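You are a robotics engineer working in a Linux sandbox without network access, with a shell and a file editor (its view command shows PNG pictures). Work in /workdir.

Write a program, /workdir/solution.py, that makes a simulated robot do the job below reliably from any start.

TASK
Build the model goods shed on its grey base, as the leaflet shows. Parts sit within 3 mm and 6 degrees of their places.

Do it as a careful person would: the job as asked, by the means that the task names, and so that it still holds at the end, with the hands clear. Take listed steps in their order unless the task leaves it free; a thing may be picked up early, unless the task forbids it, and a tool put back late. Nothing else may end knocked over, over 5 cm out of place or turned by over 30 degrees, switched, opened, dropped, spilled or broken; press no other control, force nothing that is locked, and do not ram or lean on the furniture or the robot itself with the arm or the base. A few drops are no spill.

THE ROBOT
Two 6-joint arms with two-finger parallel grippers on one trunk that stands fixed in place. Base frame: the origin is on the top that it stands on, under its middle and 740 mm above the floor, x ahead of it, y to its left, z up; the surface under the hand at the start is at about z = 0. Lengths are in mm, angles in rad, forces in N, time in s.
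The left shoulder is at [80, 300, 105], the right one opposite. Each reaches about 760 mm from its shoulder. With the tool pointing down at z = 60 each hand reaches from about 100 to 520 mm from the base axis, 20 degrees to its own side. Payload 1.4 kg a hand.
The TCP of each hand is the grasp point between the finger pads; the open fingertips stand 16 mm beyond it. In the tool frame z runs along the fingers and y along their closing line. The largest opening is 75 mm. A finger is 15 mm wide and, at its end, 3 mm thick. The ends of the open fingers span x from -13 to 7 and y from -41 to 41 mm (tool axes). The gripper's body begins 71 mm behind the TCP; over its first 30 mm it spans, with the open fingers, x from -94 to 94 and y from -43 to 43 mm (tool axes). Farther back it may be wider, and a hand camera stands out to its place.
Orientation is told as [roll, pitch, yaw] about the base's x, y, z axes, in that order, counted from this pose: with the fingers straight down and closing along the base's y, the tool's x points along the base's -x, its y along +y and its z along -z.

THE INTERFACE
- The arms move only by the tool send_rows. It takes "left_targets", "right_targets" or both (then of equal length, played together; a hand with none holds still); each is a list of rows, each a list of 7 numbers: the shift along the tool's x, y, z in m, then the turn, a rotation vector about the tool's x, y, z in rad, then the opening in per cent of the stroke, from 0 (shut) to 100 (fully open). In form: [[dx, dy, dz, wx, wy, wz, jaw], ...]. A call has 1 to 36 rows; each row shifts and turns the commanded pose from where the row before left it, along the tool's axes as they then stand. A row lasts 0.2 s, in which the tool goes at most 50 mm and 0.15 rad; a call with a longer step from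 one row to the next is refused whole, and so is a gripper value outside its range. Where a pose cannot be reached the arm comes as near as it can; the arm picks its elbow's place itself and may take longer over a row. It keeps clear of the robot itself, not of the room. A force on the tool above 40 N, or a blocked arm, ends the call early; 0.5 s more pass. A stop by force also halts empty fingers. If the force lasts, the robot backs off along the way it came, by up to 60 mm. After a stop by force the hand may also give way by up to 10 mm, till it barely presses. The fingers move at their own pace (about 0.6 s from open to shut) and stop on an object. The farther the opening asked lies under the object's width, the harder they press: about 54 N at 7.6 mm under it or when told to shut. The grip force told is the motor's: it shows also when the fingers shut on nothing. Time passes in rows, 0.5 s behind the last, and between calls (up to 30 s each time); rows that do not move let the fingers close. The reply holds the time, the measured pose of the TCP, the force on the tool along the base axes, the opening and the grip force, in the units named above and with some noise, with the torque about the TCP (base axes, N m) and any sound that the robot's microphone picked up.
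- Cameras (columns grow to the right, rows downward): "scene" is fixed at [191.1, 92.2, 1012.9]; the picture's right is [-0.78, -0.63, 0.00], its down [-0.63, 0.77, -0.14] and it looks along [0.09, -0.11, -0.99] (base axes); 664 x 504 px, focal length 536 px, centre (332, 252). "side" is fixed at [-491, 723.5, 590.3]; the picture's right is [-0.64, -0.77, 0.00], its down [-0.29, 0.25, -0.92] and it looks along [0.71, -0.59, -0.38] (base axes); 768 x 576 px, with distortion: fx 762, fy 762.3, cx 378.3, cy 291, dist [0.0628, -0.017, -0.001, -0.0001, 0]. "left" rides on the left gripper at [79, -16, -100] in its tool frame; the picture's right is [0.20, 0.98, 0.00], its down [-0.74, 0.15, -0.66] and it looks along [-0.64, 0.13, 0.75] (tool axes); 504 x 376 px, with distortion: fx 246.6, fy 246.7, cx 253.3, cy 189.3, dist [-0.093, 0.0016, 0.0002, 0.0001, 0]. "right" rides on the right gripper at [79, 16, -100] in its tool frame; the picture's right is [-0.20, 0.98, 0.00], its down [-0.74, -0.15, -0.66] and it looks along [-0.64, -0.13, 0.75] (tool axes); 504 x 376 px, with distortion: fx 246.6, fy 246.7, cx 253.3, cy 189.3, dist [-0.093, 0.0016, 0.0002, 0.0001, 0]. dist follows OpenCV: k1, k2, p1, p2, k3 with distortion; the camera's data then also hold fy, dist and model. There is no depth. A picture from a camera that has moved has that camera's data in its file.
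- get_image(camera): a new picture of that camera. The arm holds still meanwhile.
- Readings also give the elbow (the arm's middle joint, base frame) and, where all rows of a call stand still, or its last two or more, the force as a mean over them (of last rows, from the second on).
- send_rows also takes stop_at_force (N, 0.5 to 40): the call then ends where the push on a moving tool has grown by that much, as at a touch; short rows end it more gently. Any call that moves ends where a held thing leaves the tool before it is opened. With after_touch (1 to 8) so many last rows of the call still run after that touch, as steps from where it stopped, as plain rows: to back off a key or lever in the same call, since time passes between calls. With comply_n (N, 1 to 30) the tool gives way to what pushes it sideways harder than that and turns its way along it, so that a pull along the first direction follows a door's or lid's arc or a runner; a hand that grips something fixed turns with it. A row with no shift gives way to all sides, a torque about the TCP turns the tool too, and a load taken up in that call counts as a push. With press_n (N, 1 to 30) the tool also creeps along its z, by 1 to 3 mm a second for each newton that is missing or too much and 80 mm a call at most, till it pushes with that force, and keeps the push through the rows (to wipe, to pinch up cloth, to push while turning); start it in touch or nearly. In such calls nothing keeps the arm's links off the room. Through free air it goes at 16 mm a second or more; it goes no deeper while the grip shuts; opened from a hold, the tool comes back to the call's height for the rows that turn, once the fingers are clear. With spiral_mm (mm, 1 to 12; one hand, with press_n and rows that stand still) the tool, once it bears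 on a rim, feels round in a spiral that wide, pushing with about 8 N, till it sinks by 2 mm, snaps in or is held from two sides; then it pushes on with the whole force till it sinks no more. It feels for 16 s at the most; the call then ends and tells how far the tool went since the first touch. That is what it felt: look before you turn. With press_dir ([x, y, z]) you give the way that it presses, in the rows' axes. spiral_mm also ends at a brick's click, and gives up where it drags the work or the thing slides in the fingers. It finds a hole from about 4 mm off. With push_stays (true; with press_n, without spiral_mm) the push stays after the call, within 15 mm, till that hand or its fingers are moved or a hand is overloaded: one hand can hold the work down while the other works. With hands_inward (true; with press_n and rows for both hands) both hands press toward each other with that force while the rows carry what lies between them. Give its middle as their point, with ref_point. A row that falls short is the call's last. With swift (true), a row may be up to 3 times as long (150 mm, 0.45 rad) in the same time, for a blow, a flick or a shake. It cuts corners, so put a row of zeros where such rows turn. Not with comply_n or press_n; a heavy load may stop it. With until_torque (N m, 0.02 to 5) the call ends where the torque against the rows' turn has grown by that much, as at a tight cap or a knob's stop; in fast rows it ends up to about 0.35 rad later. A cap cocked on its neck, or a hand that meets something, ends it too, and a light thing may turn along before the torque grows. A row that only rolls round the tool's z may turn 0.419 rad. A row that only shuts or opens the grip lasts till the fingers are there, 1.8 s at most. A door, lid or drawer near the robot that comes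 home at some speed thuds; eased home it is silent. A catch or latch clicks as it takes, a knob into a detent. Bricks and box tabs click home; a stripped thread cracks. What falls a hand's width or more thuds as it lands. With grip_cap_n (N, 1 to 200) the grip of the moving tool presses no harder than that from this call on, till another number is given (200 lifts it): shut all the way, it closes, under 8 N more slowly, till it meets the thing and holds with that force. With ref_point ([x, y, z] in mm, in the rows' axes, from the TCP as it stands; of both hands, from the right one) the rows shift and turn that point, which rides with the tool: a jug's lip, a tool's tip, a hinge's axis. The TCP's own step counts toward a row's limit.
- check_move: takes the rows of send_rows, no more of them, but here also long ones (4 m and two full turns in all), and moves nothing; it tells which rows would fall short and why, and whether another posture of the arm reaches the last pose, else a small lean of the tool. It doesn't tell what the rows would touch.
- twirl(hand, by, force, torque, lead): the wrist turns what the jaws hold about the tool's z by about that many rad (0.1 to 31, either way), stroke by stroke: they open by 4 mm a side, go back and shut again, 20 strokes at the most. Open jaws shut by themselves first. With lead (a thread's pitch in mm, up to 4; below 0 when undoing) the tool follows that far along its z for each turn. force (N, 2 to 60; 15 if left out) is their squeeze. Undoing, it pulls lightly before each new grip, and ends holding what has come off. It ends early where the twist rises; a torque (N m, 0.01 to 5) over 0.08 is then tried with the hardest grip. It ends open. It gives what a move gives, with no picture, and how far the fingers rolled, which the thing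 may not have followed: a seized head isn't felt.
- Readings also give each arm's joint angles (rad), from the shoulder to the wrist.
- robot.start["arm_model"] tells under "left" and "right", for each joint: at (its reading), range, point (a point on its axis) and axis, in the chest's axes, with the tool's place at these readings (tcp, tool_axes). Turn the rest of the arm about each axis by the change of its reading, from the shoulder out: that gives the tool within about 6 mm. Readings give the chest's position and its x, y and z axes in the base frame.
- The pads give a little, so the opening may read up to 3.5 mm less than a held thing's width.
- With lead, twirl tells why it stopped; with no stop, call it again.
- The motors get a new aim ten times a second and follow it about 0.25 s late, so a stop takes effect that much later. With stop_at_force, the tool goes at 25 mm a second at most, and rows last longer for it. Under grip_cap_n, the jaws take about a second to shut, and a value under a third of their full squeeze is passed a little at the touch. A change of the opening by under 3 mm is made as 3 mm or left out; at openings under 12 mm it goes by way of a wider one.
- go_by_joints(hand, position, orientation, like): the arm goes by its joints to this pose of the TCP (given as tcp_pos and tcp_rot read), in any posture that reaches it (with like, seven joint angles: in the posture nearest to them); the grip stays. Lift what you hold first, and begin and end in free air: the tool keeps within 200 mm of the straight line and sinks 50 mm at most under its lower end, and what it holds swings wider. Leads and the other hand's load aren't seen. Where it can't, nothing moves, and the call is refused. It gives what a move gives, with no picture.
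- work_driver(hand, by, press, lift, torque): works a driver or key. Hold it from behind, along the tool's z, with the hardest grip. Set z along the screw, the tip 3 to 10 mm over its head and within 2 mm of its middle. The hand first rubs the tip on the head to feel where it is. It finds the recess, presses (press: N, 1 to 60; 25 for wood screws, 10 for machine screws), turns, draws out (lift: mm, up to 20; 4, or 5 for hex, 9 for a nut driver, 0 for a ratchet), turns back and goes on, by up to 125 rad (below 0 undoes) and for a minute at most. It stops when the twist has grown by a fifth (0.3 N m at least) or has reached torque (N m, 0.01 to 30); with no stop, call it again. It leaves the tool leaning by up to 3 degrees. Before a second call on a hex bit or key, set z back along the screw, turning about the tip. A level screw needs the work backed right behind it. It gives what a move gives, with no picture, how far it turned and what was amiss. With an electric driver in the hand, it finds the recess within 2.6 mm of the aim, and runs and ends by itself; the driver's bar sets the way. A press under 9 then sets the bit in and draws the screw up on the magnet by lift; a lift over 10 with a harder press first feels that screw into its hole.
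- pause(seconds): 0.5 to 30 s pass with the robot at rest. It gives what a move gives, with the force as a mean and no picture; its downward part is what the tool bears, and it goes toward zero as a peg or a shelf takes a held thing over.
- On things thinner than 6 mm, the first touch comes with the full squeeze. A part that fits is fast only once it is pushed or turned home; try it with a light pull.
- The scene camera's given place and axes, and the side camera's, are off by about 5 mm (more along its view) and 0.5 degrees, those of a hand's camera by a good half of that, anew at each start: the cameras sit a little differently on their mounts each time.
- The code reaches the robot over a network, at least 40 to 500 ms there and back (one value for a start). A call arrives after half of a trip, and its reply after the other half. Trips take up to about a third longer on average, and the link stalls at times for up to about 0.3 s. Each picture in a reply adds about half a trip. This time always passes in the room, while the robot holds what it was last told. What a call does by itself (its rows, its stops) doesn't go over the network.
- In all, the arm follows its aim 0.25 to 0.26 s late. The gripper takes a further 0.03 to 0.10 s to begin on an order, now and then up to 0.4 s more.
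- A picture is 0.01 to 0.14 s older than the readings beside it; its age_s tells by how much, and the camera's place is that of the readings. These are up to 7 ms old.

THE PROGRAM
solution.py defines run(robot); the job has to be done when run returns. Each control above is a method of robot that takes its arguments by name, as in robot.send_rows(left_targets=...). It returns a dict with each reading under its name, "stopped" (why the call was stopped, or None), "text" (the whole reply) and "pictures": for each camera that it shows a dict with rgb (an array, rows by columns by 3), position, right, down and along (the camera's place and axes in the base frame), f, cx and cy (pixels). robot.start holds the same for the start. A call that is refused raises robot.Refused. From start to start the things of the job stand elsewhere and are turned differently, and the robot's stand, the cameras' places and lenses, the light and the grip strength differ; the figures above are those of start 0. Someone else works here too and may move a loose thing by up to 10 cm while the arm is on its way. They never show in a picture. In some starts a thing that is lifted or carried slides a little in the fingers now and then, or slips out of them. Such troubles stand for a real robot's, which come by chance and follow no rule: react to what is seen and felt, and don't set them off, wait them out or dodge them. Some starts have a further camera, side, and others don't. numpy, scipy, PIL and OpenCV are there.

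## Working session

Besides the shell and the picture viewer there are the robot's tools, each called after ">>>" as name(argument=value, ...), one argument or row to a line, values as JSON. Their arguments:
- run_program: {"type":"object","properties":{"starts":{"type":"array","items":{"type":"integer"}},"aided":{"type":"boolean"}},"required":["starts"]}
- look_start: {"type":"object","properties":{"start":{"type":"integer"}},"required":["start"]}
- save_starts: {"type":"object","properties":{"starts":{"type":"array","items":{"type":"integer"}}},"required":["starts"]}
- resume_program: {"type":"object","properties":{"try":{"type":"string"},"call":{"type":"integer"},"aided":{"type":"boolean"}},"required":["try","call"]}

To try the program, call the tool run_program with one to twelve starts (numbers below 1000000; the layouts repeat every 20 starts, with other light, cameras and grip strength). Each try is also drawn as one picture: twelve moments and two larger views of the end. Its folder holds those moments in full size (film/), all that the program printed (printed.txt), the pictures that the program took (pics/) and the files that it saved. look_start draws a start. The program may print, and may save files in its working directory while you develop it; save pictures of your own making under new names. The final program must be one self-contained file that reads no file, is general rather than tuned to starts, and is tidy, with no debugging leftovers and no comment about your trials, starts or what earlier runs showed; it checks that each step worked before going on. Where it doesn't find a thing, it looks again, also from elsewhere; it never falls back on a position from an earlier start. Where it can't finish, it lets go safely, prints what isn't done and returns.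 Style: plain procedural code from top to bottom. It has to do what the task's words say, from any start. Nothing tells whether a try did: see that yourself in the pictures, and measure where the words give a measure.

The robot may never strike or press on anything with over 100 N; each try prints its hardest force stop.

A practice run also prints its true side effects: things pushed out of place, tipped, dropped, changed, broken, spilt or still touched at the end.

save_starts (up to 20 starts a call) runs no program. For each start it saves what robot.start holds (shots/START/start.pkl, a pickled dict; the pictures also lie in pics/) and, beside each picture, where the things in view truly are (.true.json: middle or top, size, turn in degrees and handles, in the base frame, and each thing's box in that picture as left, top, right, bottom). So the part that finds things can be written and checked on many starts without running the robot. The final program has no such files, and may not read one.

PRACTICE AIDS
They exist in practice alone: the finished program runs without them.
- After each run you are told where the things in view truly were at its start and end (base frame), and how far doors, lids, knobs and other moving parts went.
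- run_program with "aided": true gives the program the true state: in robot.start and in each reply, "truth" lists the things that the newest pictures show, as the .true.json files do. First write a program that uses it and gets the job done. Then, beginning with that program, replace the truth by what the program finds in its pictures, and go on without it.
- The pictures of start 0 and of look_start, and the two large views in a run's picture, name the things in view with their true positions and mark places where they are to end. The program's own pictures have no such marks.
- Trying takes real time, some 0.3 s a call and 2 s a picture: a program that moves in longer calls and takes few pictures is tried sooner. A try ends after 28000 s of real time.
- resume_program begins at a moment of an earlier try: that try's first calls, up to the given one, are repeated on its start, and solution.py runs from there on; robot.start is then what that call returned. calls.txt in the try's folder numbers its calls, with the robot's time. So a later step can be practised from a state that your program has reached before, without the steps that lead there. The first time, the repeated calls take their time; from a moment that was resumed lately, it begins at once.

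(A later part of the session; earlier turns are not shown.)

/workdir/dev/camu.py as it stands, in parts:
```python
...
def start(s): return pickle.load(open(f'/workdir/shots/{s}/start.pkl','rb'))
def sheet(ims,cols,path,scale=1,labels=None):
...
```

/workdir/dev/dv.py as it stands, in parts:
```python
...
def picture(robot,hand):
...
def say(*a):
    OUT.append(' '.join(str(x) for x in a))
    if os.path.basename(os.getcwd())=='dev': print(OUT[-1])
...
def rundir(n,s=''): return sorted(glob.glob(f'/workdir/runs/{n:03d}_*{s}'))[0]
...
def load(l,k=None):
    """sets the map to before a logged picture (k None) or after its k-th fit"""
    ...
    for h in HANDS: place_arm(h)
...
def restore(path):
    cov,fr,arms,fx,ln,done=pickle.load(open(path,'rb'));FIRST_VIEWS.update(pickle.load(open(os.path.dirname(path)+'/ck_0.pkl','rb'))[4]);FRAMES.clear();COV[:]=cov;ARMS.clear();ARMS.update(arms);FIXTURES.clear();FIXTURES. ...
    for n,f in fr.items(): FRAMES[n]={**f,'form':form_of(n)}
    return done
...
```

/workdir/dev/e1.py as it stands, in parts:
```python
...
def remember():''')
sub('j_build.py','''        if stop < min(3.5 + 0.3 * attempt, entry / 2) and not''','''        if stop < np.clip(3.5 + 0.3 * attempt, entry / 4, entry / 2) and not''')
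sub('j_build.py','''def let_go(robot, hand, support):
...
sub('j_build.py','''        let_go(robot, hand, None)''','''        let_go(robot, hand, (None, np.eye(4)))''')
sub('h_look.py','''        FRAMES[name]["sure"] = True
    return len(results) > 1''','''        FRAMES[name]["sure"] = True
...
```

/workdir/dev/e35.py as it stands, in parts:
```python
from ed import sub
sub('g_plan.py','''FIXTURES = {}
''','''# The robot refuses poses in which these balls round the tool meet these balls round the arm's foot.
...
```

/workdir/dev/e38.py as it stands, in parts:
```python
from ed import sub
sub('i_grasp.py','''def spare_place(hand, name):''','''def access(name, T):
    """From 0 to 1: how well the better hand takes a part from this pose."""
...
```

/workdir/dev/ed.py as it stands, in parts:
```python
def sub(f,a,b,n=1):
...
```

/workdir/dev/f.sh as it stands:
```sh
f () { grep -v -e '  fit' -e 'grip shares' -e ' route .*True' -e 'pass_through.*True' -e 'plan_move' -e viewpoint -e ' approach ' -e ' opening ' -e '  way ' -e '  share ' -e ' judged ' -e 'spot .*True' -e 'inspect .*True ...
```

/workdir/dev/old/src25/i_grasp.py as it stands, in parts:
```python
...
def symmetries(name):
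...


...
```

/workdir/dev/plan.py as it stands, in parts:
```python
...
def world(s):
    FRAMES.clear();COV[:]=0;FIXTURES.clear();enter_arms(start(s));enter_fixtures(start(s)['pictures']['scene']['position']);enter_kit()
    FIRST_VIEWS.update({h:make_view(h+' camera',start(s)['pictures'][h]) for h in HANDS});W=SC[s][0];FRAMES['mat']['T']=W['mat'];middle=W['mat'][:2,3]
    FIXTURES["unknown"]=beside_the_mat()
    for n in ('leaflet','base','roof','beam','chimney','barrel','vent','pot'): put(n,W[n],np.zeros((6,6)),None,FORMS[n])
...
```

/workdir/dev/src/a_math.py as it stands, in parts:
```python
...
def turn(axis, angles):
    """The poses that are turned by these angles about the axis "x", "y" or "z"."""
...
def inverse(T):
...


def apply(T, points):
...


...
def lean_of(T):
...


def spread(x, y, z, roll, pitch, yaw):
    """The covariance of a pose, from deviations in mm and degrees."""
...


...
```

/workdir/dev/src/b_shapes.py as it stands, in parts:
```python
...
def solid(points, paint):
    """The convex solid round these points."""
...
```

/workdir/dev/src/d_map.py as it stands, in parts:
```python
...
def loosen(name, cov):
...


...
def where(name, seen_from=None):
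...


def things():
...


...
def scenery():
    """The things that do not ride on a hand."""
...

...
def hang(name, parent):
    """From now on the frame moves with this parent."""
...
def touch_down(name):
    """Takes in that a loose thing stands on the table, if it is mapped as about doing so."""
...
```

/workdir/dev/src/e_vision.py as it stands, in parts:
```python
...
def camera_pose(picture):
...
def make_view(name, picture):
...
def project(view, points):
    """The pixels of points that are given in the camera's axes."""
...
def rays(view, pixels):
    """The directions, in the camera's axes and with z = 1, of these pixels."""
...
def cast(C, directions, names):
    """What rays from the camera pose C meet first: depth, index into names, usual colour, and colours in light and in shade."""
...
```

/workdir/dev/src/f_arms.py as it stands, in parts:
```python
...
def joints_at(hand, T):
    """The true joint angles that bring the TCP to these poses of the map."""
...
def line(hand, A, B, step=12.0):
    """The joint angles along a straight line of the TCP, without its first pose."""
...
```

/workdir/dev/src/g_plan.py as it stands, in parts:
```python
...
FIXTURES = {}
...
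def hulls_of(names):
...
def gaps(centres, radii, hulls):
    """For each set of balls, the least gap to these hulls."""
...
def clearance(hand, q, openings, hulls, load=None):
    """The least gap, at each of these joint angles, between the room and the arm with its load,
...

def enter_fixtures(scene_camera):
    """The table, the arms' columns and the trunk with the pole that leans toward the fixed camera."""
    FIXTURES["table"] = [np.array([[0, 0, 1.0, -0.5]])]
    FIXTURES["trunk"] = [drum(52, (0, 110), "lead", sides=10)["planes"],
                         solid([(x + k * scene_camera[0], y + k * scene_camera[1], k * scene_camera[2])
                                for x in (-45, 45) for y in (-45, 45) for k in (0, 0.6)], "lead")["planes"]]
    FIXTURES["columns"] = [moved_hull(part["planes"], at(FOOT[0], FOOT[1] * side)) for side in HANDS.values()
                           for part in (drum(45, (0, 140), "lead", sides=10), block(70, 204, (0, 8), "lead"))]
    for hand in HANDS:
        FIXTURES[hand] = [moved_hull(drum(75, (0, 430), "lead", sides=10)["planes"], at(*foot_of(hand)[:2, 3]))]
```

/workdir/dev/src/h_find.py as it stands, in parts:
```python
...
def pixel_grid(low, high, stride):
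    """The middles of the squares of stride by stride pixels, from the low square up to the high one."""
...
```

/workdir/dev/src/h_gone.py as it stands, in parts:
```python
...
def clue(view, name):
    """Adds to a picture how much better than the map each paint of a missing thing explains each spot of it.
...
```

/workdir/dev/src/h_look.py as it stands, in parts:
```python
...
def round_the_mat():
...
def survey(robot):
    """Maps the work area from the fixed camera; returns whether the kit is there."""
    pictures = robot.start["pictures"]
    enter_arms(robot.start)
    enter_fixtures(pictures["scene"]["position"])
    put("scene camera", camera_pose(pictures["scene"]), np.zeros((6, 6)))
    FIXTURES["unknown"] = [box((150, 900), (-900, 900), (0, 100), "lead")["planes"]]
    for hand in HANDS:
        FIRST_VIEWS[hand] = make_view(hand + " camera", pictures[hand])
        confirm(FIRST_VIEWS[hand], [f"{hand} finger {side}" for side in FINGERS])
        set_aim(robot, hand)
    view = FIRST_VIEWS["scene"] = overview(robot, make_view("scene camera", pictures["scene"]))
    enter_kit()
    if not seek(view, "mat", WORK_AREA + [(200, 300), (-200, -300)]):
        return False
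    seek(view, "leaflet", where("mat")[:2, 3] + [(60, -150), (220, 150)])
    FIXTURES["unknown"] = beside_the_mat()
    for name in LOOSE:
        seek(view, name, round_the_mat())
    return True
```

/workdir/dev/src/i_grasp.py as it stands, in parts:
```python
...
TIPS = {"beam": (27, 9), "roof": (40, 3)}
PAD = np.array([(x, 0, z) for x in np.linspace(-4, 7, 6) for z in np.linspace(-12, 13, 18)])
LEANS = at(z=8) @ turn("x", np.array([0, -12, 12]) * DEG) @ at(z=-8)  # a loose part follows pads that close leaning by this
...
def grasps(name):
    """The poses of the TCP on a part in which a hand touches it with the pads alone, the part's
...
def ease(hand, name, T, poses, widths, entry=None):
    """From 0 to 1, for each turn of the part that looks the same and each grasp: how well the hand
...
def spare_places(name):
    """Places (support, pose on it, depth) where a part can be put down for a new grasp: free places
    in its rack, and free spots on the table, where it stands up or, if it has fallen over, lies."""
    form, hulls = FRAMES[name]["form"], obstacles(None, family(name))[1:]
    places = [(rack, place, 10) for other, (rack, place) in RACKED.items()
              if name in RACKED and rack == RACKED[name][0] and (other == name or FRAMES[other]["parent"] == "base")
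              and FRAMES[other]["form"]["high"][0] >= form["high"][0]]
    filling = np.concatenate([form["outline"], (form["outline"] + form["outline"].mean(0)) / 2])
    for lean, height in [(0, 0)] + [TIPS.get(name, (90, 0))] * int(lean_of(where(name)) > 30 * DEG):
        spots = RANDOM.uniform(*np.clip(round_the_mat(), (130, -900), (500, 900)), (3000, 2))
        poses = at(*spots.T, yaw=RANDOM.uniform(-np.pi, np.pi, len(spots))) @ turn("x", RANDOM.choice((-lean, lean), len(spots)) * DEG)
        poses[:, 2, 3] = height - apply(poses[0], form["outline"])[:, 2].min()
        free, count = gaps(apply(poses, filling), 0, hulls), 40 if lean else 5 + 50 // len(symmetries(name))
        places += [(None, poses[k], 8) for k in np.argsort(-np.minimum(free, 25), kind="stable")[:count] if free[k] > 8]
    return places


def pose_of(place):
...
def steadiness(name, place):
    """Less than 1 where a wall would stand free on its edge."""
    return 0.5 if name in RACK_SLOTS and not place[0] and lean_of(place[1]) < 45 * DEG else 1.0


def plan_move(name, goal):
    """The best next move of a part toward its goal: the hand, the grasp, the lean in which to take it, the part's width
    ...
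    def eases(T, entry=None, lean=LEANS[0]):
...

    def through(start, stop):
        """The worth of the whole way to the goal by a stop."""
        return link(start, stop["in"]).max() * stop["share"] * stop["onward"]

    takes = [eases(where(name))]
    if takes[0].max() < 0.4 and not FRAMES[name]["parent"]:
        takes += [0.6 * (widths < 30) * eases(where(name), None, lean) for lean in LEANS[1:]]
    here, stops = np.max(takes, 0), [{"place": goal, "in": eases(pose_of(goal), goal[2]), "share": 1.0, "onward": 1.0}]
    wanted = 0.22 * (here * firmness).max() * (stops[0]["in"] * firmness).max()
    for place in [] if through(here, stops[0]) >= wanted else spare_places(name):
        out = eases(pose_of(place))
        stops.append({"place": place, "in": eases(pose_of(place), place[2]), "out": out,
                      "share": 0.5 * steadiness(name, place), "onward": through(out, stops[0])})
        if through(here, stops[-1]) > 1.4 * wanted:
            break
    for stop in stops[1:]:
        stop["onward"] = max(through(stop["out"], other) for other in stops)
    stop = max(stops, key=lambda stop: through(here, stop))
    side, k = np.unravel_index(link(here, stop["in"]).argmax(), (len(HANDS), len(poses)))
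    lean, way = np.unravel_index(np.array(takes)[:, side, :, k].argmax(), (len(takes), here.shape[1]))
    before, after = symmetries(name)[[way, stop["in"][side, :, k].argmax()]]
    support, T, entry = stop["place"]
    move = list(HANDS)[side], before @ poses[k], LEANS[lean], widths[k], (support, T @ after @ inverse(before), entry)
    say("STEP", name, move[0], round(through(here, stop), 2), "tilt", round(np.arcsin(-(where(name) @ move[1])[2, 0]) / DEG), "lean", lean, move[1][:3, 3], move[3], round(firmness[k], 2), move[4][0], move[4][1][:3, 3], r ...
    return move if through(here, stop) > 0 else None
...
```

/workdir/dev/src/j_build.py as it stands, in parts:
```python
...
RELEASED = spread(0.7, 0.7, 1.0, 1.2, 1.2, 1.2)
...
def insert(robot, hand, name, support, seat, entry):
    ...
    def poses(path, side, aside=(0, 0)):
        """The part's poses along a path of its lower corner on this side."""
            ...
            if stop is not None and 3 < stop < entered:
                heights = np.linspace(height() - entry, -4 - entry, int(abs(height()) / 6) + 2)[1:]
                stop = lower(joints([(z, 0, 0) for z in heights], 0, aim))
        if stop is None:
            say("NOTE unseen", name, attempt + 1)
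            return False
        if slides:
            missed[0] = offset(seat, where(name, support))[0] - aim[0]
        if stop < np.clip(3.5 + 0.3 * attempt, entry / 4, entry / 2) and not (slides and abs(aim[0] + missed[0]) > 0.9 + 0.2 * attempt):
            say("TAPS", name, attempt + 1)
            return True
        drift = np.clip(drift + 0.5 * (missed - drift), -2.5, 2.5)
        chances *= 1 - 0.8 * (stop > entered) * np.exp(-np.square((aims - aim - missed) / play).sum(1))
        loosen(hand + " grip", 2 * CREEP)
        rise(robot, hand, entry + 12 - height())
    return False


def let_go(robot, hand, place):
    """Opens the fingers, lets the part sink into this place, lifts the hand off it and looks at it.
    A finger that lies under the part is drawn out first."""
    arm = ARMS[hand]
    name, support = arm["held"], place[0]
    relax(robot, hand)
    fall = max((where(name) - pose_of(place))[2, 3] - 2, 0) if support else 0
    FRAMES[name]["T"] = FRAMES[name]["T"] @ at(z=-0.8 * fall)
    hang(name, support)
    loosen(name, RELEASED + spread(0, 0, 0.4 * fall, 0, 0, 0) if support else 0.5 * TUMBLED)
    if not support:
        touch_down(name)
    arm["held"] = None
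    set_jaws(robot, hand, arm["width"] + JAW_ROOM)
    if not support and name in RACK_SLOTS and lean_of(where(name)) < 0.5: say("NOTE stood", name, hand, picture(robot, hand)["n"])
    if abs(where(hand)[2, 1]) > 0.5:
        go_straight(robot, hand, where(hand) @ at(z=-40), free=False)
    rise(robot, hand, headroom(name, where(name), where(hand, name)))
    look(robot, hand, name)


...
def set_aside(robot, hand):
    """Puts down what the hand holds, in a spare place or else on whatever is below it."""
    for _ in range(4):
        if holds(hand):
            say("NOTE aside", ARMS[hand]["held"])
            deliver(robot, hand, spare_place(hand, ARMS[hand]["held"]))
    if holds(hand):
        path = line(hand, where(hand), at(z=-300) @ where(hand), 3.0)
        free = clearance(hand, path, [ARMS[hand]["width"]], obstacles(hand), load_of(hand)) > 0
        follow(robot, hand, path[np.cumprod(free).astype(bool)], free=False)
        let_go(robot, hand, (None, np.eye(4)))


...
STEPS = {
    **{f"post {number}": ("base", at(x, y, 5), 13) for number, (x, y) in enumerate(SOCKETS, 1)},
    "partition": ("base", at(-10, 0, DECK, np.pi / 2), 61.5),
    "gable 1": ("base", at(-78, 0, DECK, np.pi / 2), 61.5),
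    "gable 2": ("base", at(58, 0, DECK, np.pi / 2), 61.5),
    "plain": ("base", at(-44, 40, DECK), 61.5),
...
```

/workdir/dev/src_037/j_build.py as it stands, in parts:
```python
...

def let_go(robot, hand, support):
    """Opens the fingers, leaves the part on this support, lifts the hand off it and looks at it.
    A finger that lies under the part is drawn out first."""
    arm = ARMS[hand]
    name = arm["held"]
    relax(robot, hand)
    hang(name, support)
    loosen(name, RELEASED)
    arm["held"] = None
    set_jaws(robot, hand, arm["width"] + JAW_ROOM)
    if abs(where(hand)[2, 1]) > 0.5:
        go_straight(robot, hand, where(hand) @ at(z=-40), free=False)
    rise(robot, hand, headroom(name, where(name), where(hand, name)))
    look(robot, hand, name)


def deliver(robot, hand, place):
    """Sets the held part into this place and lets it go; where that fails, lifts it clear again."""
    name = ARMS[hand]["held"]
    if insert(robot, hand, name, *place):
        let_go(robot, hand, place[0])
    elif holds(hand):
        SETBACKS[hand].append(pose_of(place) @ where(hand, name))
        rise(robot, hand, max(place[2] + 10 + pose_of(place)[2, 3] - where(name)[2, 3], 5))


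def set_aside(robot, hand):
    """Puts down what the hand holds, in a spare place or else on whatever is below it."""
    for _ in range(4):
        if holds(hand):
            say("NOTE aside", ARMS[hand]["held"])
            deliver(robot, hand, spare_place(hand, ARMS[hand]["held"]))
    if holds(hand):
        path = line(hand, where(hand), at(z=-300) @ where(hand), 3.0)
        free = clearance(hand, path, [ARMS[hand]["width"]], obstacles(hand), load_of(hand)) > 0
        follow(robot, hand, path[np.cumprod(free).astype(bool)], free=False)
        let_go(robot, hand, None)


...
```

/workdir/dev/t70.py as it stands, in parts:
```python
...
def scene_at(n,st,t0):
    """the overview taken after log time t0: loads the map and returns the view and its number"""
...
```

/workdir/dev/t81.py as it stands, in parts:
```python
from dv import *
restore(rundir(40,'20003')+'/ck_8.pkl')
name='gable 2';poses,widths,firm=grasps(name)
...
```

```bash
cd /workdir/dev; cat > e2.py <<'E'
from ed import sub
sub('i_grasp.py','''PAD = np''','''HALF_IN = 36.0  # a wall that the hand cannot bring right down is let go this high in its grooves
PAD = np''')
sub('i_grasp.py','''        spots = RANDOM.uniform(*np.clip(round_the_mat(), (130, -900), (500, 900)), (3000, 2))
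''','''        spots = RANDOM.uniform(*np.minimum(where("mat")[:2, 3] + [(-230, -310), (150, 310)], (500, 900)), (3000, 2))
''')
sub('i_grasp.py','''        free, count = gaps(apply(poses, filling), 0, hulls), 40 if lean else 5 + 50 // len(symmetries(name))
        places += [(None, poses[k], 8) for k in np.argsort(-np.minimum(free, 25), kind="stable")[:count] if free[k] > 8]
''','''        free, count = gaps(apply(poses, filling), 0, hulls), 40 if lean else 5 + 50 // len(symmetries(name))
        ample = 25 if steadiness(name, (None, poses[0])) == 1 else 70
        places += [(None, poses[k], 8 if height else 4) for k in np.argsort(-np.minimum(free, ample), kind="stable")[:count] if free[k] > 8]
''')
sub('i_grasp.py','''    """Less than 1 where a wall would stand free on its edge."""
    return 0.5 if''','''    """Less than 1 where a wall would stand free on its edge, from where it mostly falls flat."""
    return 0.03 if''')
sub('i_grasp.py','''    here, stops = np.max(takes, 0), [{"place": goal, "in": eases(pose_of(goal), goal[2]), "share": 1.0, "onward": 1.0}]
    wanted = 0.22 * (here * firmness).max() * (stops[0]["in"] * firmness).max()
    for place in [] if through(here, stops[0]) >= wanted else spare_places(name):
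        out = eases(pose_of(place))
        stops.append({"place": place, "in": eases(pose_of(place), place[2]), "out": out,
                      "share": 0.5 * steadiness(name, place), "onward": through(out, stops[0])})
        if through(here, stops[-1]) > 1.4 * wanted:
            break
    for stop in stops[1:]:
''','''    ends = [(goal, 1.0)] + [((goal[0], at(z=HALF_IN) @ goal[1], goal[2] - HALF_IN), 0.5)] * (name in RACK_SLOTS)
    ends = [{"place": place, "in": eases(pose_of(place), place[2]), "share": share, "onward": 1.0} for place, share in ends]
    here, stops = np.max(takes, 0), list(ends)
    wanted = 0.22 * (here * firmness).max() * (ends[0]["in"] * firmness).max()
    for place in [] if any(through(here, end) >= wanted for end in ends) else spare_places(name):
        out = eases(pose_of(place))
        stops.append({"place": place, "in": eases(pose_of(place), place[2]), "out": out,
                      "share": 0.5 * steadiness(name, place), "onward": max(through(out, end) for end in ends)})
        if through(here, stops[-1]) > 1.4 * wanted:
            break
    for stop in stops[len(ends):]:
''')
sub('j_build.py','''        if stop < np.clip(3.5 + 0.3 * attempt, entry / 4, entry / 2) and not (slides and abs(aim[0] + missed[0]) > 0.9 + 0.2 * attempt):''',
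'''        low_enough = np.clip(3.5 + 0.3 * attempt, entry / 4, entry / 2) if support else 12
        if stop < low_enough and not (slides and abs(aim[0] + missed[0]) > 0.9 + 0.2 * attempt):''')
sub('j_build.py','''    fall = max((where(name) - pose_of(place))[2, 3] - 2, 0) if support else 0
    FRAMES[name]["T"] = FRAMES[name]["T"] @ at(z=-0.8 * fall)
    hang(name, support)
    loosen(name, RELEASED + spread(0, 0, 0.4 * fall, 0, 0, 0) if support else 0.5 * TUMBLED)
    if not support:
        rest(name)
'''.replace('rest(','touch_down('),'''    hang(name, support)
    fall = max(where(name, support)[2, 3] - STEPS[name][1][2, 3] - 2, 0) * (support == STEPS[name][0])
    FRAMES[name]["T"] = at(z=-0.9 * fall) @ FRAMES[name]["T"]
    loosen(name, RELEASED + spread(0.04 * fall, 0.04 * fall, 0.3 * fall, 0, 0, 0) if support else 0.5 * TUMBLED)
    if not support:
        touch_down(name)
''')
sub('j_build.py','''def let_go(robot, hand, place):
    """Opens the fingers, lets the part sink into this place,''','''def let_go(robot, hand, support):
    """Opens the fingers, lets the part sink onto this support,''')
sub('j_build.py','''    name, support = arm["held"], place[0]
''','''    name = arm["held"]
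''')
sub('j_build.py','''let_go(robot, hand, place)''','''let_go(robot, hand, place[0])''')
sub('j_build.py','''let_go(robot, hand, (None, np.eye(4)))''','''let_go(robot, hand, None)''')
sub('j_build.py','''    if not support and name in RACK_SLOTS and lean_of(where(name)) < 0.5: say("NOTE stood", name, hand, picture(robot, hand)["n"])
''','')
E
PYTHONPATH=. python e2.py; cat > t82.py <<'E'
from dv import *
import dv
def chain(name):
    o=[]
    for k in range(5):
        m=plan_move(name,STEPS[name])
        if not m: return o+['*']
        h,g,ln,wd,pl=m;o.append(f"{h[0]}{W[0]:.2f}/{W[1]}:{pl[0]}{pl[1][2,3]:.0f}/{lean_of(pl[1])/DEG:.0f}")
        put(name,pl[1],np.zeros((6,6)),pl[0])
        if pl[0]=='base': break
    return o
W=[0,0]
def s2(*a):
    if a[0]=='STEP': W[:]=a[3],a[5]
dv.say=s2
restore(rundir(40,'20003')+'/ck_8.pkl');print(chain('gable 2'))
from plan import world
rng=np.random.default_rng(0)
for s in range(20):
    world(s);name=list(RACK_SLOTS)[s%7];t=time.time()
    for n in STEPS:
        if n==name: break
        put(n,STEPS[n][1],np.zeros((6,6)),'base')
    put(name,turn('x',1.57),np.zeros((6,6)));pl=[p for p in spare_places(name) if lean_of(p[1])>1][0]
    put(name,pl[1],np.zeros((6,6)));print(s,name,pl[1][:2,3].round(),chain(name),round(time.time()-t),flush=True)
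E
OMP_NUM_THREADS=1 python t82.py
```

```text
['l0.01/0:None0/0', 'r0.96/10:base18/0']
0 door [224.  45.] ['r0.00/0:None6/90', 'r0.02/-40:base54/0'] 13
1 window 1 [155. 216.] ['l0.00/-10:None5/90', 'l0.04/-30:base54/0'] 17
2 window 2 [109. -26.] ['l0.04/-30:base54/0'] 10
3 plain [159. 191.] ['r0.00/10:None3/90', 'l0.01/-30:wall rack4/0', 'l0.59/20:base18/0'] 13
4 partition [206.  -5.] ['r0.00/30:None3/90', 'l0.02/40:base54/0'] 11
5 gable 1 [183.  88.] ['l0.01/-30:wall rack4/0', 'l0.87/20:base18/0'] 6
6 gable 2 [218. 169.] ['l0.00/0:None3/90', 'l0.01/-30:wall rack4/0', 'r0.45/40:base18/0'] 11
7 door [438.   5.] ['l0.01/0:None6/90', 'l0.03/-30:wall rack4/0', 'l0.61/10:base18/0'] 10
8 window 1 [159. -50.] ['r0.00/40:wall rack4/0', 'r0.60/20:base18/0'] 9
9 window 2 [195. 162.] ['l0.00/-10:None5/90', 'l0.00/50:None0/0', 'l0.44/30:base18/0'] 21
10 plain [  57. -147.] ['*'] 0
11 partition [183. 126.] ['l0.00/10:None3/90', 'r0.02/40:base54/0'] 11
12 gable 1 [160. -56.] ['r0.02/40:base54/0'] 5
13 gable 2 [ 110. -137.] ['r0.00/0:None3/90', 'r0.02/40:base54/0'] 11
14 door [132. 110.] ['r0.04/30:base54/0'] 7
15 window 1 [174. 180.] ['l0.00/0:None5/90', 'l0.03/-40:base54/0'] 19
16 window 2 [145.  81.] ['l0.00/-10:None5/90', 'l0.03/-30:wall rack4/0', 'l0.60/20:base18/0'] 20
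17 plain [179.  43.] ['l0.00/0:None3/90', 'l0.01/-40:base54/0'] 18
18 partition [232. -42.] ['r0.02/40:base54/0'] 6
19 gable 1 [ 165. -158.] ['r0.00/10:None3/90', 'r0.00/-30:wall rack4/0', 'l0.98/10:base18/0'] 12
```

```bash
cd /workdir/dev; cat > e3.py <<'E'
from ed import sub
sub('i_grasp.py','''np.minimum(where("mat")[:2, 3] + [(-230, -310), (150, 310)], (500, 900))''','''np.clip(where("mat")[:2, 3] + [(-200, -310), (250, 310)], (150, -900), (500, 900))''')
E
PYTHONPATH=. python e3.py; cat > t81.py <<'E'
from dv import *
restore(rundir(40,'20003')+'/ck_8.pkl')
name='gable 2';poses,widths,firm=grasps(name);h='left'
print(where('scene camera')[:3,3],pose_of(STEPS[name])[:3,3])
a=ease(h,name,where(name),poses,widths).max(0)
for k in np.argsort(-a*firm)[:60:6]:
  for z in (0,36,71):
    q=joints_at(h,at(z=z)@pose_of(STEPS[name])@symmetries(name)@poses[k])[0]
    if np.isnan(q).any(): continue
    print(z,round(np.arcsin(-poses[k][2,0])/DEG),q,{n:round(float(clearance(h,q,[20],hs))) for n,hs in [*((n,hs) for n,hs in FIXTURES.items() if n!=h),('things',hulls_of([t for t in scenery() if t not in('mat',name)]))] if clearance(h,q,[20],hs)<8})
E
OMP_NUM_THREADS=1 python t81.py | head -14| cut -c1-160
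```

```text
[ 291.5   18.3 1076.7] [224.71 -99.83  17.96]
0 10 [-1.15  0.64  1.13  1.26  0.11  0.77] {'trunk': -11}
36 10 [-1.15  0.66  0.95  1.42  0.11  0.77] {'trunk': -14}
71 10 [-1.15  0.73  0.67  1.61  0.11  0.76] {'trunk': -14}
0 10 [-1.16  0.61  1.22  1.19  0.11  0.78] {'trunk': -15}
36 10 [-1.16  0.62  1.06  1.34  0.11  0.78] {'trunk': -19}
71 10 [-1.16  0.66  0.85  1.51  0.11  0.78] {'trunk': -21}
0 0 [-1.09  0.84  0.8   1.51 -0.02  0.72] {'trunk': 2}
36 0 [-1.09  0.95  0.45  1.75 -0.02  0.72] {}
0 20 [-1.2   0.5   1.34  1.06  0.24  0.8 ] {'trunk': -29}
36 20 [-1.2   0.51  1.19  1.2   0.24  0.79] {'trunk': -26}
71 20 [-1.2   0.54  1.    1.36  0.24  0.79] {'trunk': -27}
0 -10 [-1.06  1.07  0.52  1.7  -0.12  0.67] {'things': 2}
0 20 [-1.19  0.53  1.35  1.02  0.23  0.78] {'trunk': -28, 'things': 4}
```

```bash
cd /workdir/dev; ls ../shots | tr '\n' ' '; ls ../shots/3/pics ../runs/040_start20003/film | tr '\n' ' '; cat > t83.py <<'E'
from dv import *
ims=[]
for s in range(20):
    st=start(s)
    if 'side' not in st['pictures']: continue
    p=st['pictures']['side'];v=make_view('side',p);C=camera_pose(p);c=np.array(st['pictures']['scene']['position']);im=np.ascontiguousarray(p['rgb'])
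    for x in (-45,45):
        for y in (-45,45):
            q=project(v,apply(inverse(C),[(x+k*c[0],y+k*c[1],k*c[2]) for k in (0,.6)])).astype(int);cv2.line(im,q[0].tolist(),q[1].tolist(),(255,0,255),1)
    m=project(v,apply(inverse(C),[.3*c]))[0].astype(int).clip(160,(600,416))
    ims.append(im[m[1]-160:m[1]+160,m[0]-130:m[0]+130]);print(s,c.round(),end=';')
sheet(ims[:10],5,'/workdir/v/a.png',1)
E
OMP_NUM_THREADS=1 python t83.py
```

```text
0 1 10 11 12 13 14 15 16 17 18 19 2 200 201 202 203 204 205 206 207 208 209 210 211 212 213 214 215 216 217 218 219 220 221 222 223 224 225 226 227 228 229 230 231 232 233 234 235 236 237 238 239 3 4 5 6 7 8 9 ../runs/040_start20003/film: 00_0s.png 01_116s.png 02_250s.png 03_499s.png 04_907s.png 05_1241s.png 06_1455s.png 07_1841s.png 08_2301s.png 09_2686s.png 10_3117s.png 11_3273s.png  ../shots/3/pics: 000_left.json 000_left.png 000_left.true.json 000_right.json 000_right.png 000_right.true.json 000_scene.json 000_scene.png 000_scene.true.json 000_side.json 000_side.png 000_side.true.json 0 [ 191.   92. 1013.];1 [ 58.  97. 993.];2 [  -8.  -12. 1012.];3 [  69.   60. 1037.];4 [ 219.   64. 1026.];5 [  85.   83. 1004.];6 [ 410.   50. 1026.];7 [ 27.  71. 985.];8 [-11.  63. 990.];9 [ 266.   50. 1035.];10 [ -64.  124. 1013.];11 [ 74. 117. 994.];12 [-301. -177. 1419.];13 [-161.  -77. 1296.];14 [-94.  43. 983.];15 [-42.  14. 960.];16 [ 53. -24. 994.];17 [-26.  32. 972.];18 [ 109.   65. 1012.];19 [140. 225. 980.];
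```

View /workdir/v/a.png

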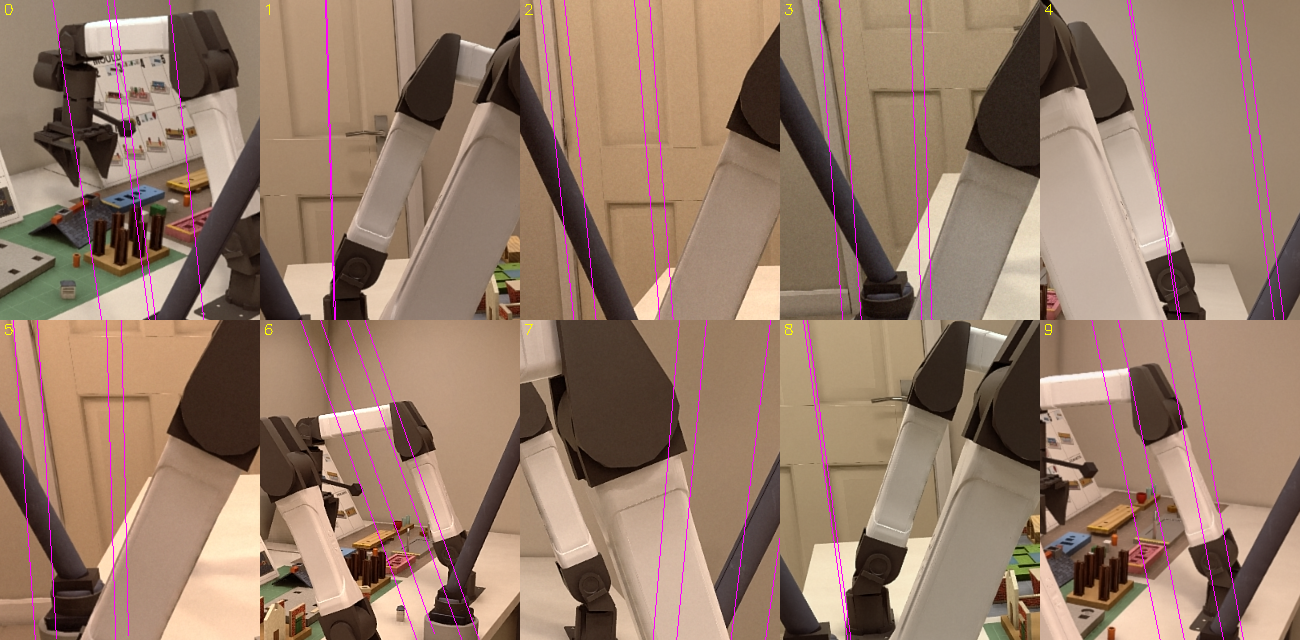

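```bash
cd /workdir/dev; cat > t83.py <<'E'
from dv import *
ims=[]
for s in (0,6,9,12,3,19):
    st=start(s);p=st['pictures']['side'];ims.append(cv2.resize(p['rgb'],(440,330),interpolation=cv2.INTER_AREA));print(s,np.round(p['position']),np.round(st['pictures']['scene']['position']))
for s in (0,6,12):
    ims.append(cv2.resize(start(s)['pictures']['scene']['rgb'],(440,330),interpolation=cv2.INTER_AREA))
sheet(ims,3,'/workdir/v/a.png',1)
E
OMP_NUM_THREADS=1 python t83.py
```

```text
0 [-491.  724.  590.] [ 191.   92. 1013.]
6 [-360. 1366.  498.] [ 410.   50. 1026.]
9 [-202.  992.  548.] [ 266.   50. 1035.]
12 [ -169. -1050.   505.] [-301. -177. 1419.]
3 [ 200. -902.  443.] [  69.   60. 1037.]
19 [ 267. -878.  313.] [140. 225. 980.]
```

View /workdir/v/a.png

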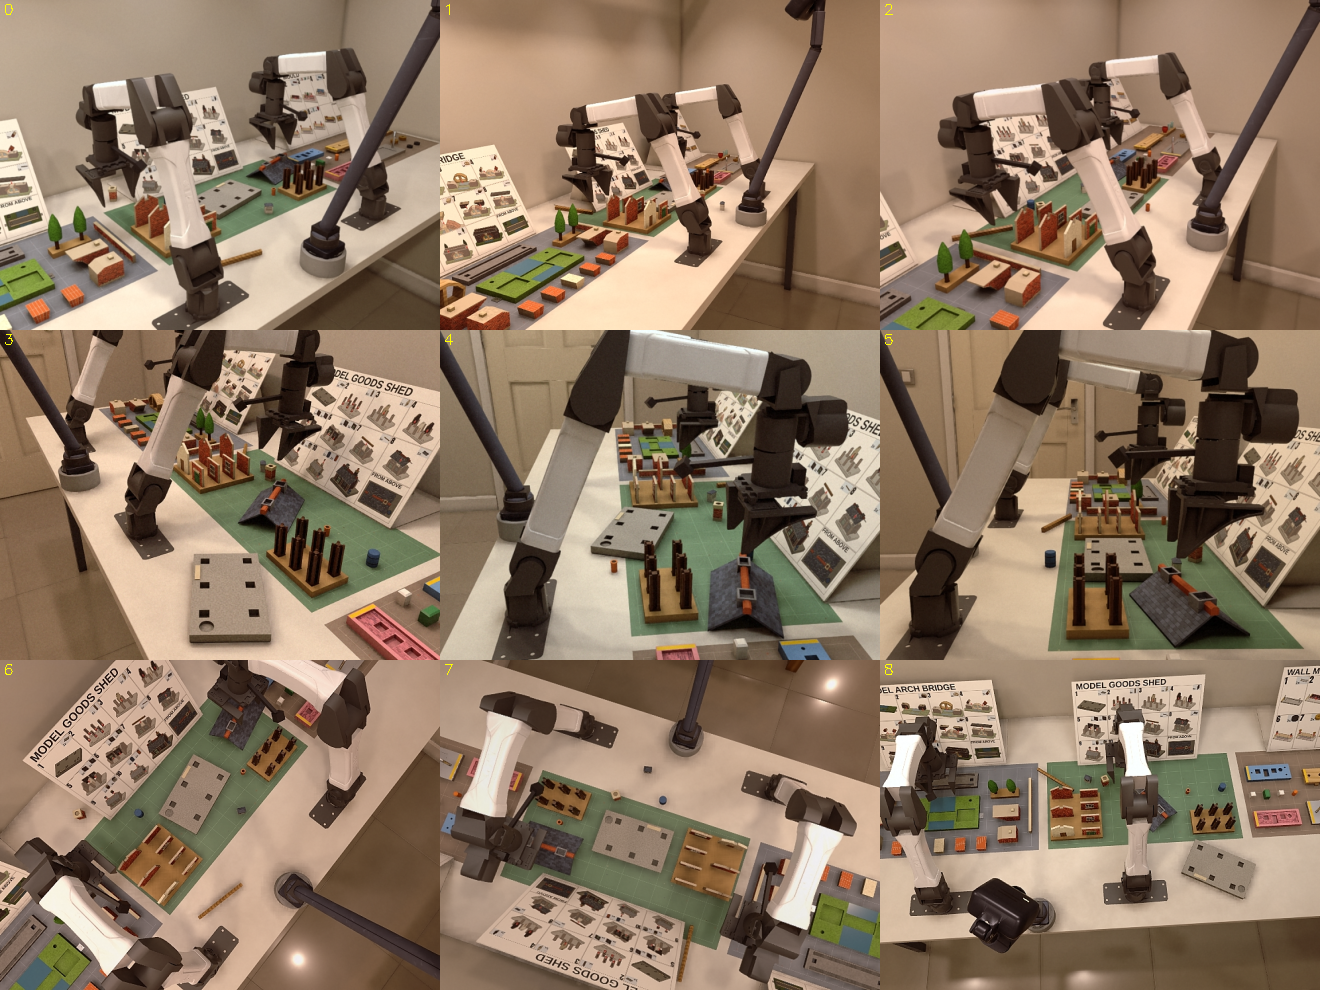

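```bash
cd /workdir/dev; cat > t83.py <<'E'
from dv import *
k=768/440
for s,pts in ((6,[(315,195),(378,45),(378,10)]),(0,[(330,230),(432,50)]),(9,[(335,200),(428,30)]),(3,[(75,155),(10,50)]),(12,[(75,125),(10,20)])):
    p=start(s)['pictures']['side'];v=make_view('side',p);C=camera_pose(p);d=rays(v,np.array(pts,float)*k)@C[:3,:3].T
    print(s,(C[:3,3]+d*(-C[1,3]/d[:,1:2])).round().tolist())
ims=[]
for s in (0,6,9,12,3,19):
    p=start(s)['pictures']['side'];v=make_view('side',p);C=camera_pose(p);im=np.ascontiguousarray(p['rgb'])
    for x in (-25,25):
        for y in (-25,25):
            q=project(v,apply(inverse(C),[(x,y,90),(x-215,y,640)])).astype(int);cv2.line(im,q[0].tolist(),q[1].tolist(),(255,0,255),1)
    for z in (0,110):
        q=project(v,apply(inverse(C),[(52*np.cos(a),52*np.sin(a),z) for a in np.linspace(0,6.3,20)])).astype(np.int32);cv2.polylines(im,[q],True,(0,255,255))
    m=project(v,apply(inverse(C),[(-80,0,280)]))[0].astype(int).clip((110,220),(658,356))
    ims.append(im[m[1]-220:m[1]+220,m[0]-110:m[0]+110])
sheet(ims,6,'/workdir/v/a.png',1)
E
OMP_NUM_THREADS=1 python t83.py
```

```text
6 [[-10.0, 0.0, 100.0], [-165.0, 0.0, 564.0], [-157.0, 0.0, 657.0]]
0 [[-11.0, 0.0, 95.0], [-156.0, 0.0, 491.0]]
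9 [[-11.0, 0.0, 118.0], [-153.0, 0.0, 508.0]]
3 [[-0.0, 0.0, 111.0], [-92.0, 0.0, 327.0]]
12 [[-12.0, 0.0, 79.0], [-104.0, 0.0, 340.0]]
```

View /workdir/v/a.png

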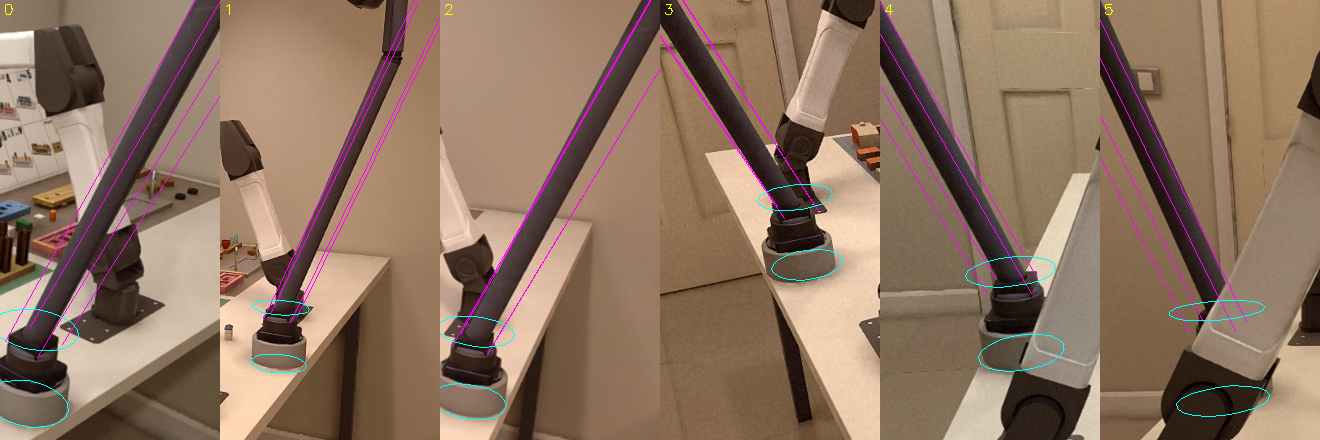

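```bash
cd /workdir/dev; cat > e4.py <<'E'
from ed import sub
sub('g_plan.py','''def enter_fixtures(scene_camera):
    """The table, the arms' columns and the trunk with the pole that leans toward the fixed camera."""''','''def enter_fixtures():
    """The table, the arms' columns and the trunk with its pole, which leans backward."""''')
sub('g_plan.py','''                         solid([(x + k * scene_camera[0], y + k * scene_camera[1], k * scene_camera[2])
                                for x in (-45, 45) for y in (-45, 45) for k in (0, 0.6)], "lead")["planes"]]''',
'''                         solid([(x - back, y, z) for x in (-30, 30) for y in (-30, 30) for back, z in ((0, 90), (190, 640))], "lead")["planes"]]''')
sub('h_look.py','''enter_fixtures(pictures["scene"]["position"])''','''enter_fixtures()''')
sub('/workdir/dev/plan.py',"enter_fixtures(start(s)['pictures']['scene']['position'])","enter_fixtures()")
sub('/workdir/dev/dv.py',"FIXTURES.clear();FIXTURES.update(fx)","FIXTURES.clear();FIXTURES.update(fx);enter_fixtures()")
E
PYTHONPATH=. python e4.py; (OMP_NUM_THREADS=1 python plan.py > /tmp/plan.txt 2>&1 &); OMP_NUM_THREADS=1 python t82.py; cat /tmp/plan.txt | awk '{o="";for(i=2;i<NF;i++) if($i~/[>*]/||$i~/:[01]$/) o=o" "(i-1)"="$i; print $1,o}' | tr '\n' ';'
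```

```text
['l0.87/20:base18/0']
0 door [201.  24.] ['l0.01/10:None6/90', 'l0.03/-40:base54/0'] 7
1 window 1 [457. -51.] ['r0.01/10:None5/90', 'l0.04/-30:base54/0'] 14
2 window 2 [ 171. -120.] ['r0.02/40:wall rack4/0', 'r0.60/20:base18/0'] 10
3 plain [184. 190.] ['r0.00/40:wall rack4/0', 'l0.59/20:base18/0'] 7
4 partition [223.  65.] ['l0.00/10:None3/90', 'l0.02/-40:base54/0'] 11
5 gable 1 [190.  98.] ['l0.02/40:base54/0'] 4
6 gable 2 [201. 117.] ['l0.00/10:None3/90', 'r0.02/40:base54/0'] 10
7 door [428. -69.] ['l0.03/40:base54/0'] 5
8 window 1 [191. 110.] ['l0.01/-30:wall rack4/0', 'l0.53/20:base18/0'] 8
9 window 2 [188.  -7.] ['r0.04/40:base54/0'] 8
10 plain [ 499. -303.] ['r0.00/30:None3/90', 'r0.00/0:None3/90', 'r0.00/-30:wall rack4/0', 'l0.56/20:base18/0'] 17
11 partition [200. 144.] ['l0.01/-30:base54/0'] 5
12 gable 1 [ 224. -403.] ['r0.01/40:base54/0'] 4
13 gable 2 [176.   7.] ['l0.00/10:None3/90', 'r0.02/40:base54/0'] 8
14 door [153.  36.] ['l0.01/0:None6/90', 'r0.05/40:base54/0'] 14
15 window 1 [204.  43.] ['r0.00/10:None5/90', 'l0.03/-40:base54/0'] 16
16 window 2 [166.  76.] ['l0.00/10:None5/90', 'l0.03/-30:wall rack4/0', 'l0.60/20:base18/0'] 16
17 plain [191. 150.] ['l0.01/-30:wall rack4/0', 'l0.59/20:base18/0'] 9
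18 partition [240. -49.] ['r0.02/40:base54/0'] 5
19 gable 1 [208.  52.] ['l0.00/10:None3/90', 'l0.02/-40:base54/0'] 10
0  16=l5:1;1 ;2 ;3  18=r5:1;4 ;5 ;6  14=l4:0;7 ;8 ;9 ;10  15=r1:2>r1:7;11 ;12 ;13 ;14 ;15 ;16  18=r0:1;17 ;18 ;19 ;post ;
```

```bash
cd /workdir/dev; . ./f.sh; for s in 20009 20015 20010 20000 20007; do echo == $s; grep -e "NOTE dropped" -e "locate.*False" ../runs/040_start$s/say.txt | cut -c1-90; done; f ../runs/040_start20009 695 900 120 | grep found | sed 's/), (0.*//' | head -12; f ../runs/040_start20015 650 900 120 | grep found | sed 's/), (0.*//' | head -12
```

```text
== 20009
[697] NOTE dropped window 1 [333.68 102.4   93.9 ] test
[858] locate window 1 -> False 157.5s
== 20015
[654] NOTE dropped gable 1 [332.19 271.76 130.2 ] test
[795] locate gable 1 -> False 137.6s
== 20010
== 20000
[275] NOTE dropped post 2 [ 352.16 -195.06   71.24] test
== 20007
[717] found window 1 [(0.06, ([289., 139., 55.]), ([-0.39, -0.38, 0.84])
[726] found window 1 [(0.07, ([302., 152., 67.]), ([-0.57, -0.63, -0.52])
[732] found window 1 [(0.09, ([351., 338., 26.]), ([-0.74, -0.55, 0.38])
[742] found window 1 [(0.1, ([269., 340., 61.]), ([ 0.08, 0.06, -0.99])
[751] found window 1 [(0.09, ([325., 353., 30.]), ([ 0.66, -0.75, -0.02])
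[767] found window 1 [(0.14, ([349., 327., 26.]), ([-0.91, -0.29, 0.28])
[783] found window 1 [(0.06, ([285., 348., 28.]), ([-0.37, 0.88, 0.31])
[793] found window 1 [(0.08, ([549., 87., 7.]), ([ 0.87, -0.47, 0.12])
[807] found window 1 [(0.1, ([630., 27., 3.]), ([-0.7 , 0.7 , 0.12])
[819] found window 1 [(0.18, ([571., 98., 2.]), ([0.28, 0.37, 0.89])
[831] found window 1 [(0.25, ([621., 55., 23.]), ([-0.52, 0.85, -0.11])
[851] found window 1 [(0.19, ([601., 42., 7.]), ([ 0.76, -0.66, -0. ])
[673] found gable 1 [(0.02, ([-41., 356., 5.]), ([0.89, 0.4 , 0.21])
[682] found gable 1 [(0.12, ([355., 403., 38.]), ([-0.97, 0.22, -0.09])
[689] found gable 1 [(0.17, ([331., 412., 28.]), ([-0.02, 0.97, 0.22])
[698] found gable 1 [(-0.02, ([340., 274., 14.]), ([-0.27, -0.01, 0.96])), (-0.07, ([334., 223., 49.]), ([-0.06, 1. , -0
[707] found gable 1 [(0.04, ([281., 418., 40.]), ([ 0.99, -0.1 , -0.13])
[715] found gable 1 [(0.06, ([445., 511., 36.]), ([-0.37, -0.93, -0.02])
[725] found gable 1 [(0.07, ([282., 425., 33.]), ([ 0.97, -0.23, 0.07])), (-0.02, ([338., 272., 14.]), ([-0.27, 0. , 0.9
[735] found gable 1 [(0.19, ([586., 149., 23.]), ([0.94, 0.18, 0.29])
[748] found gable 1 [(0.15, ([605., 115., 27.]), ([ 0.97, 0.25, -0.03])
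[758] found gable 1 [(0.15, ([576., 157., 19.]), ([0.78, 0.4 , 0.48])
[771] found gable 1 [(0.13, ([663., 68., 24.]), ([ 0.02, 0.97, -0.23])
[788] found gable 1 [(0.12, ([586., 97., 16.]), ([ 0.52, 0.85, -0.07])
```

```bash
cd /workdir/dev; cat > t84.py <<'E'
from t70 import *
ims=[]
for st,t,name in (('20009',700,'window 1'),('20015',657,'gable 1')):
    v,i,L=scene_at(40,st,t);print(i)
    for j in (i+1,i+2):
        v=load(L[j],-1 if L[j]['fits'] else None);c=clue(v,name);rgb=v['rgb'][:270,60:440]
        b=cv2.resize(np.dstack([128+200*c['better'][PAINT_NAMES.index(k)] for k in ('brick','cream','pane')]),(504,376),interpolation=cv2.INTER_NEAREST)[:270,60:440]
        C=where(v['camera']);d=rays(v,pixel_grid((60,0),(440,270),1).reshape(-1,2));col=cast(C,d,things())[2].reshape(270,380,3)
        ims+=[np.clip(x,0,255).astype(np.uint8) for x in (rgb,col,b)]
sheet(ims,3,'/workdir/v/a.png',1)
E
OMP_NUM_THREADS=1 python t84.py
```

```text
91
82
```

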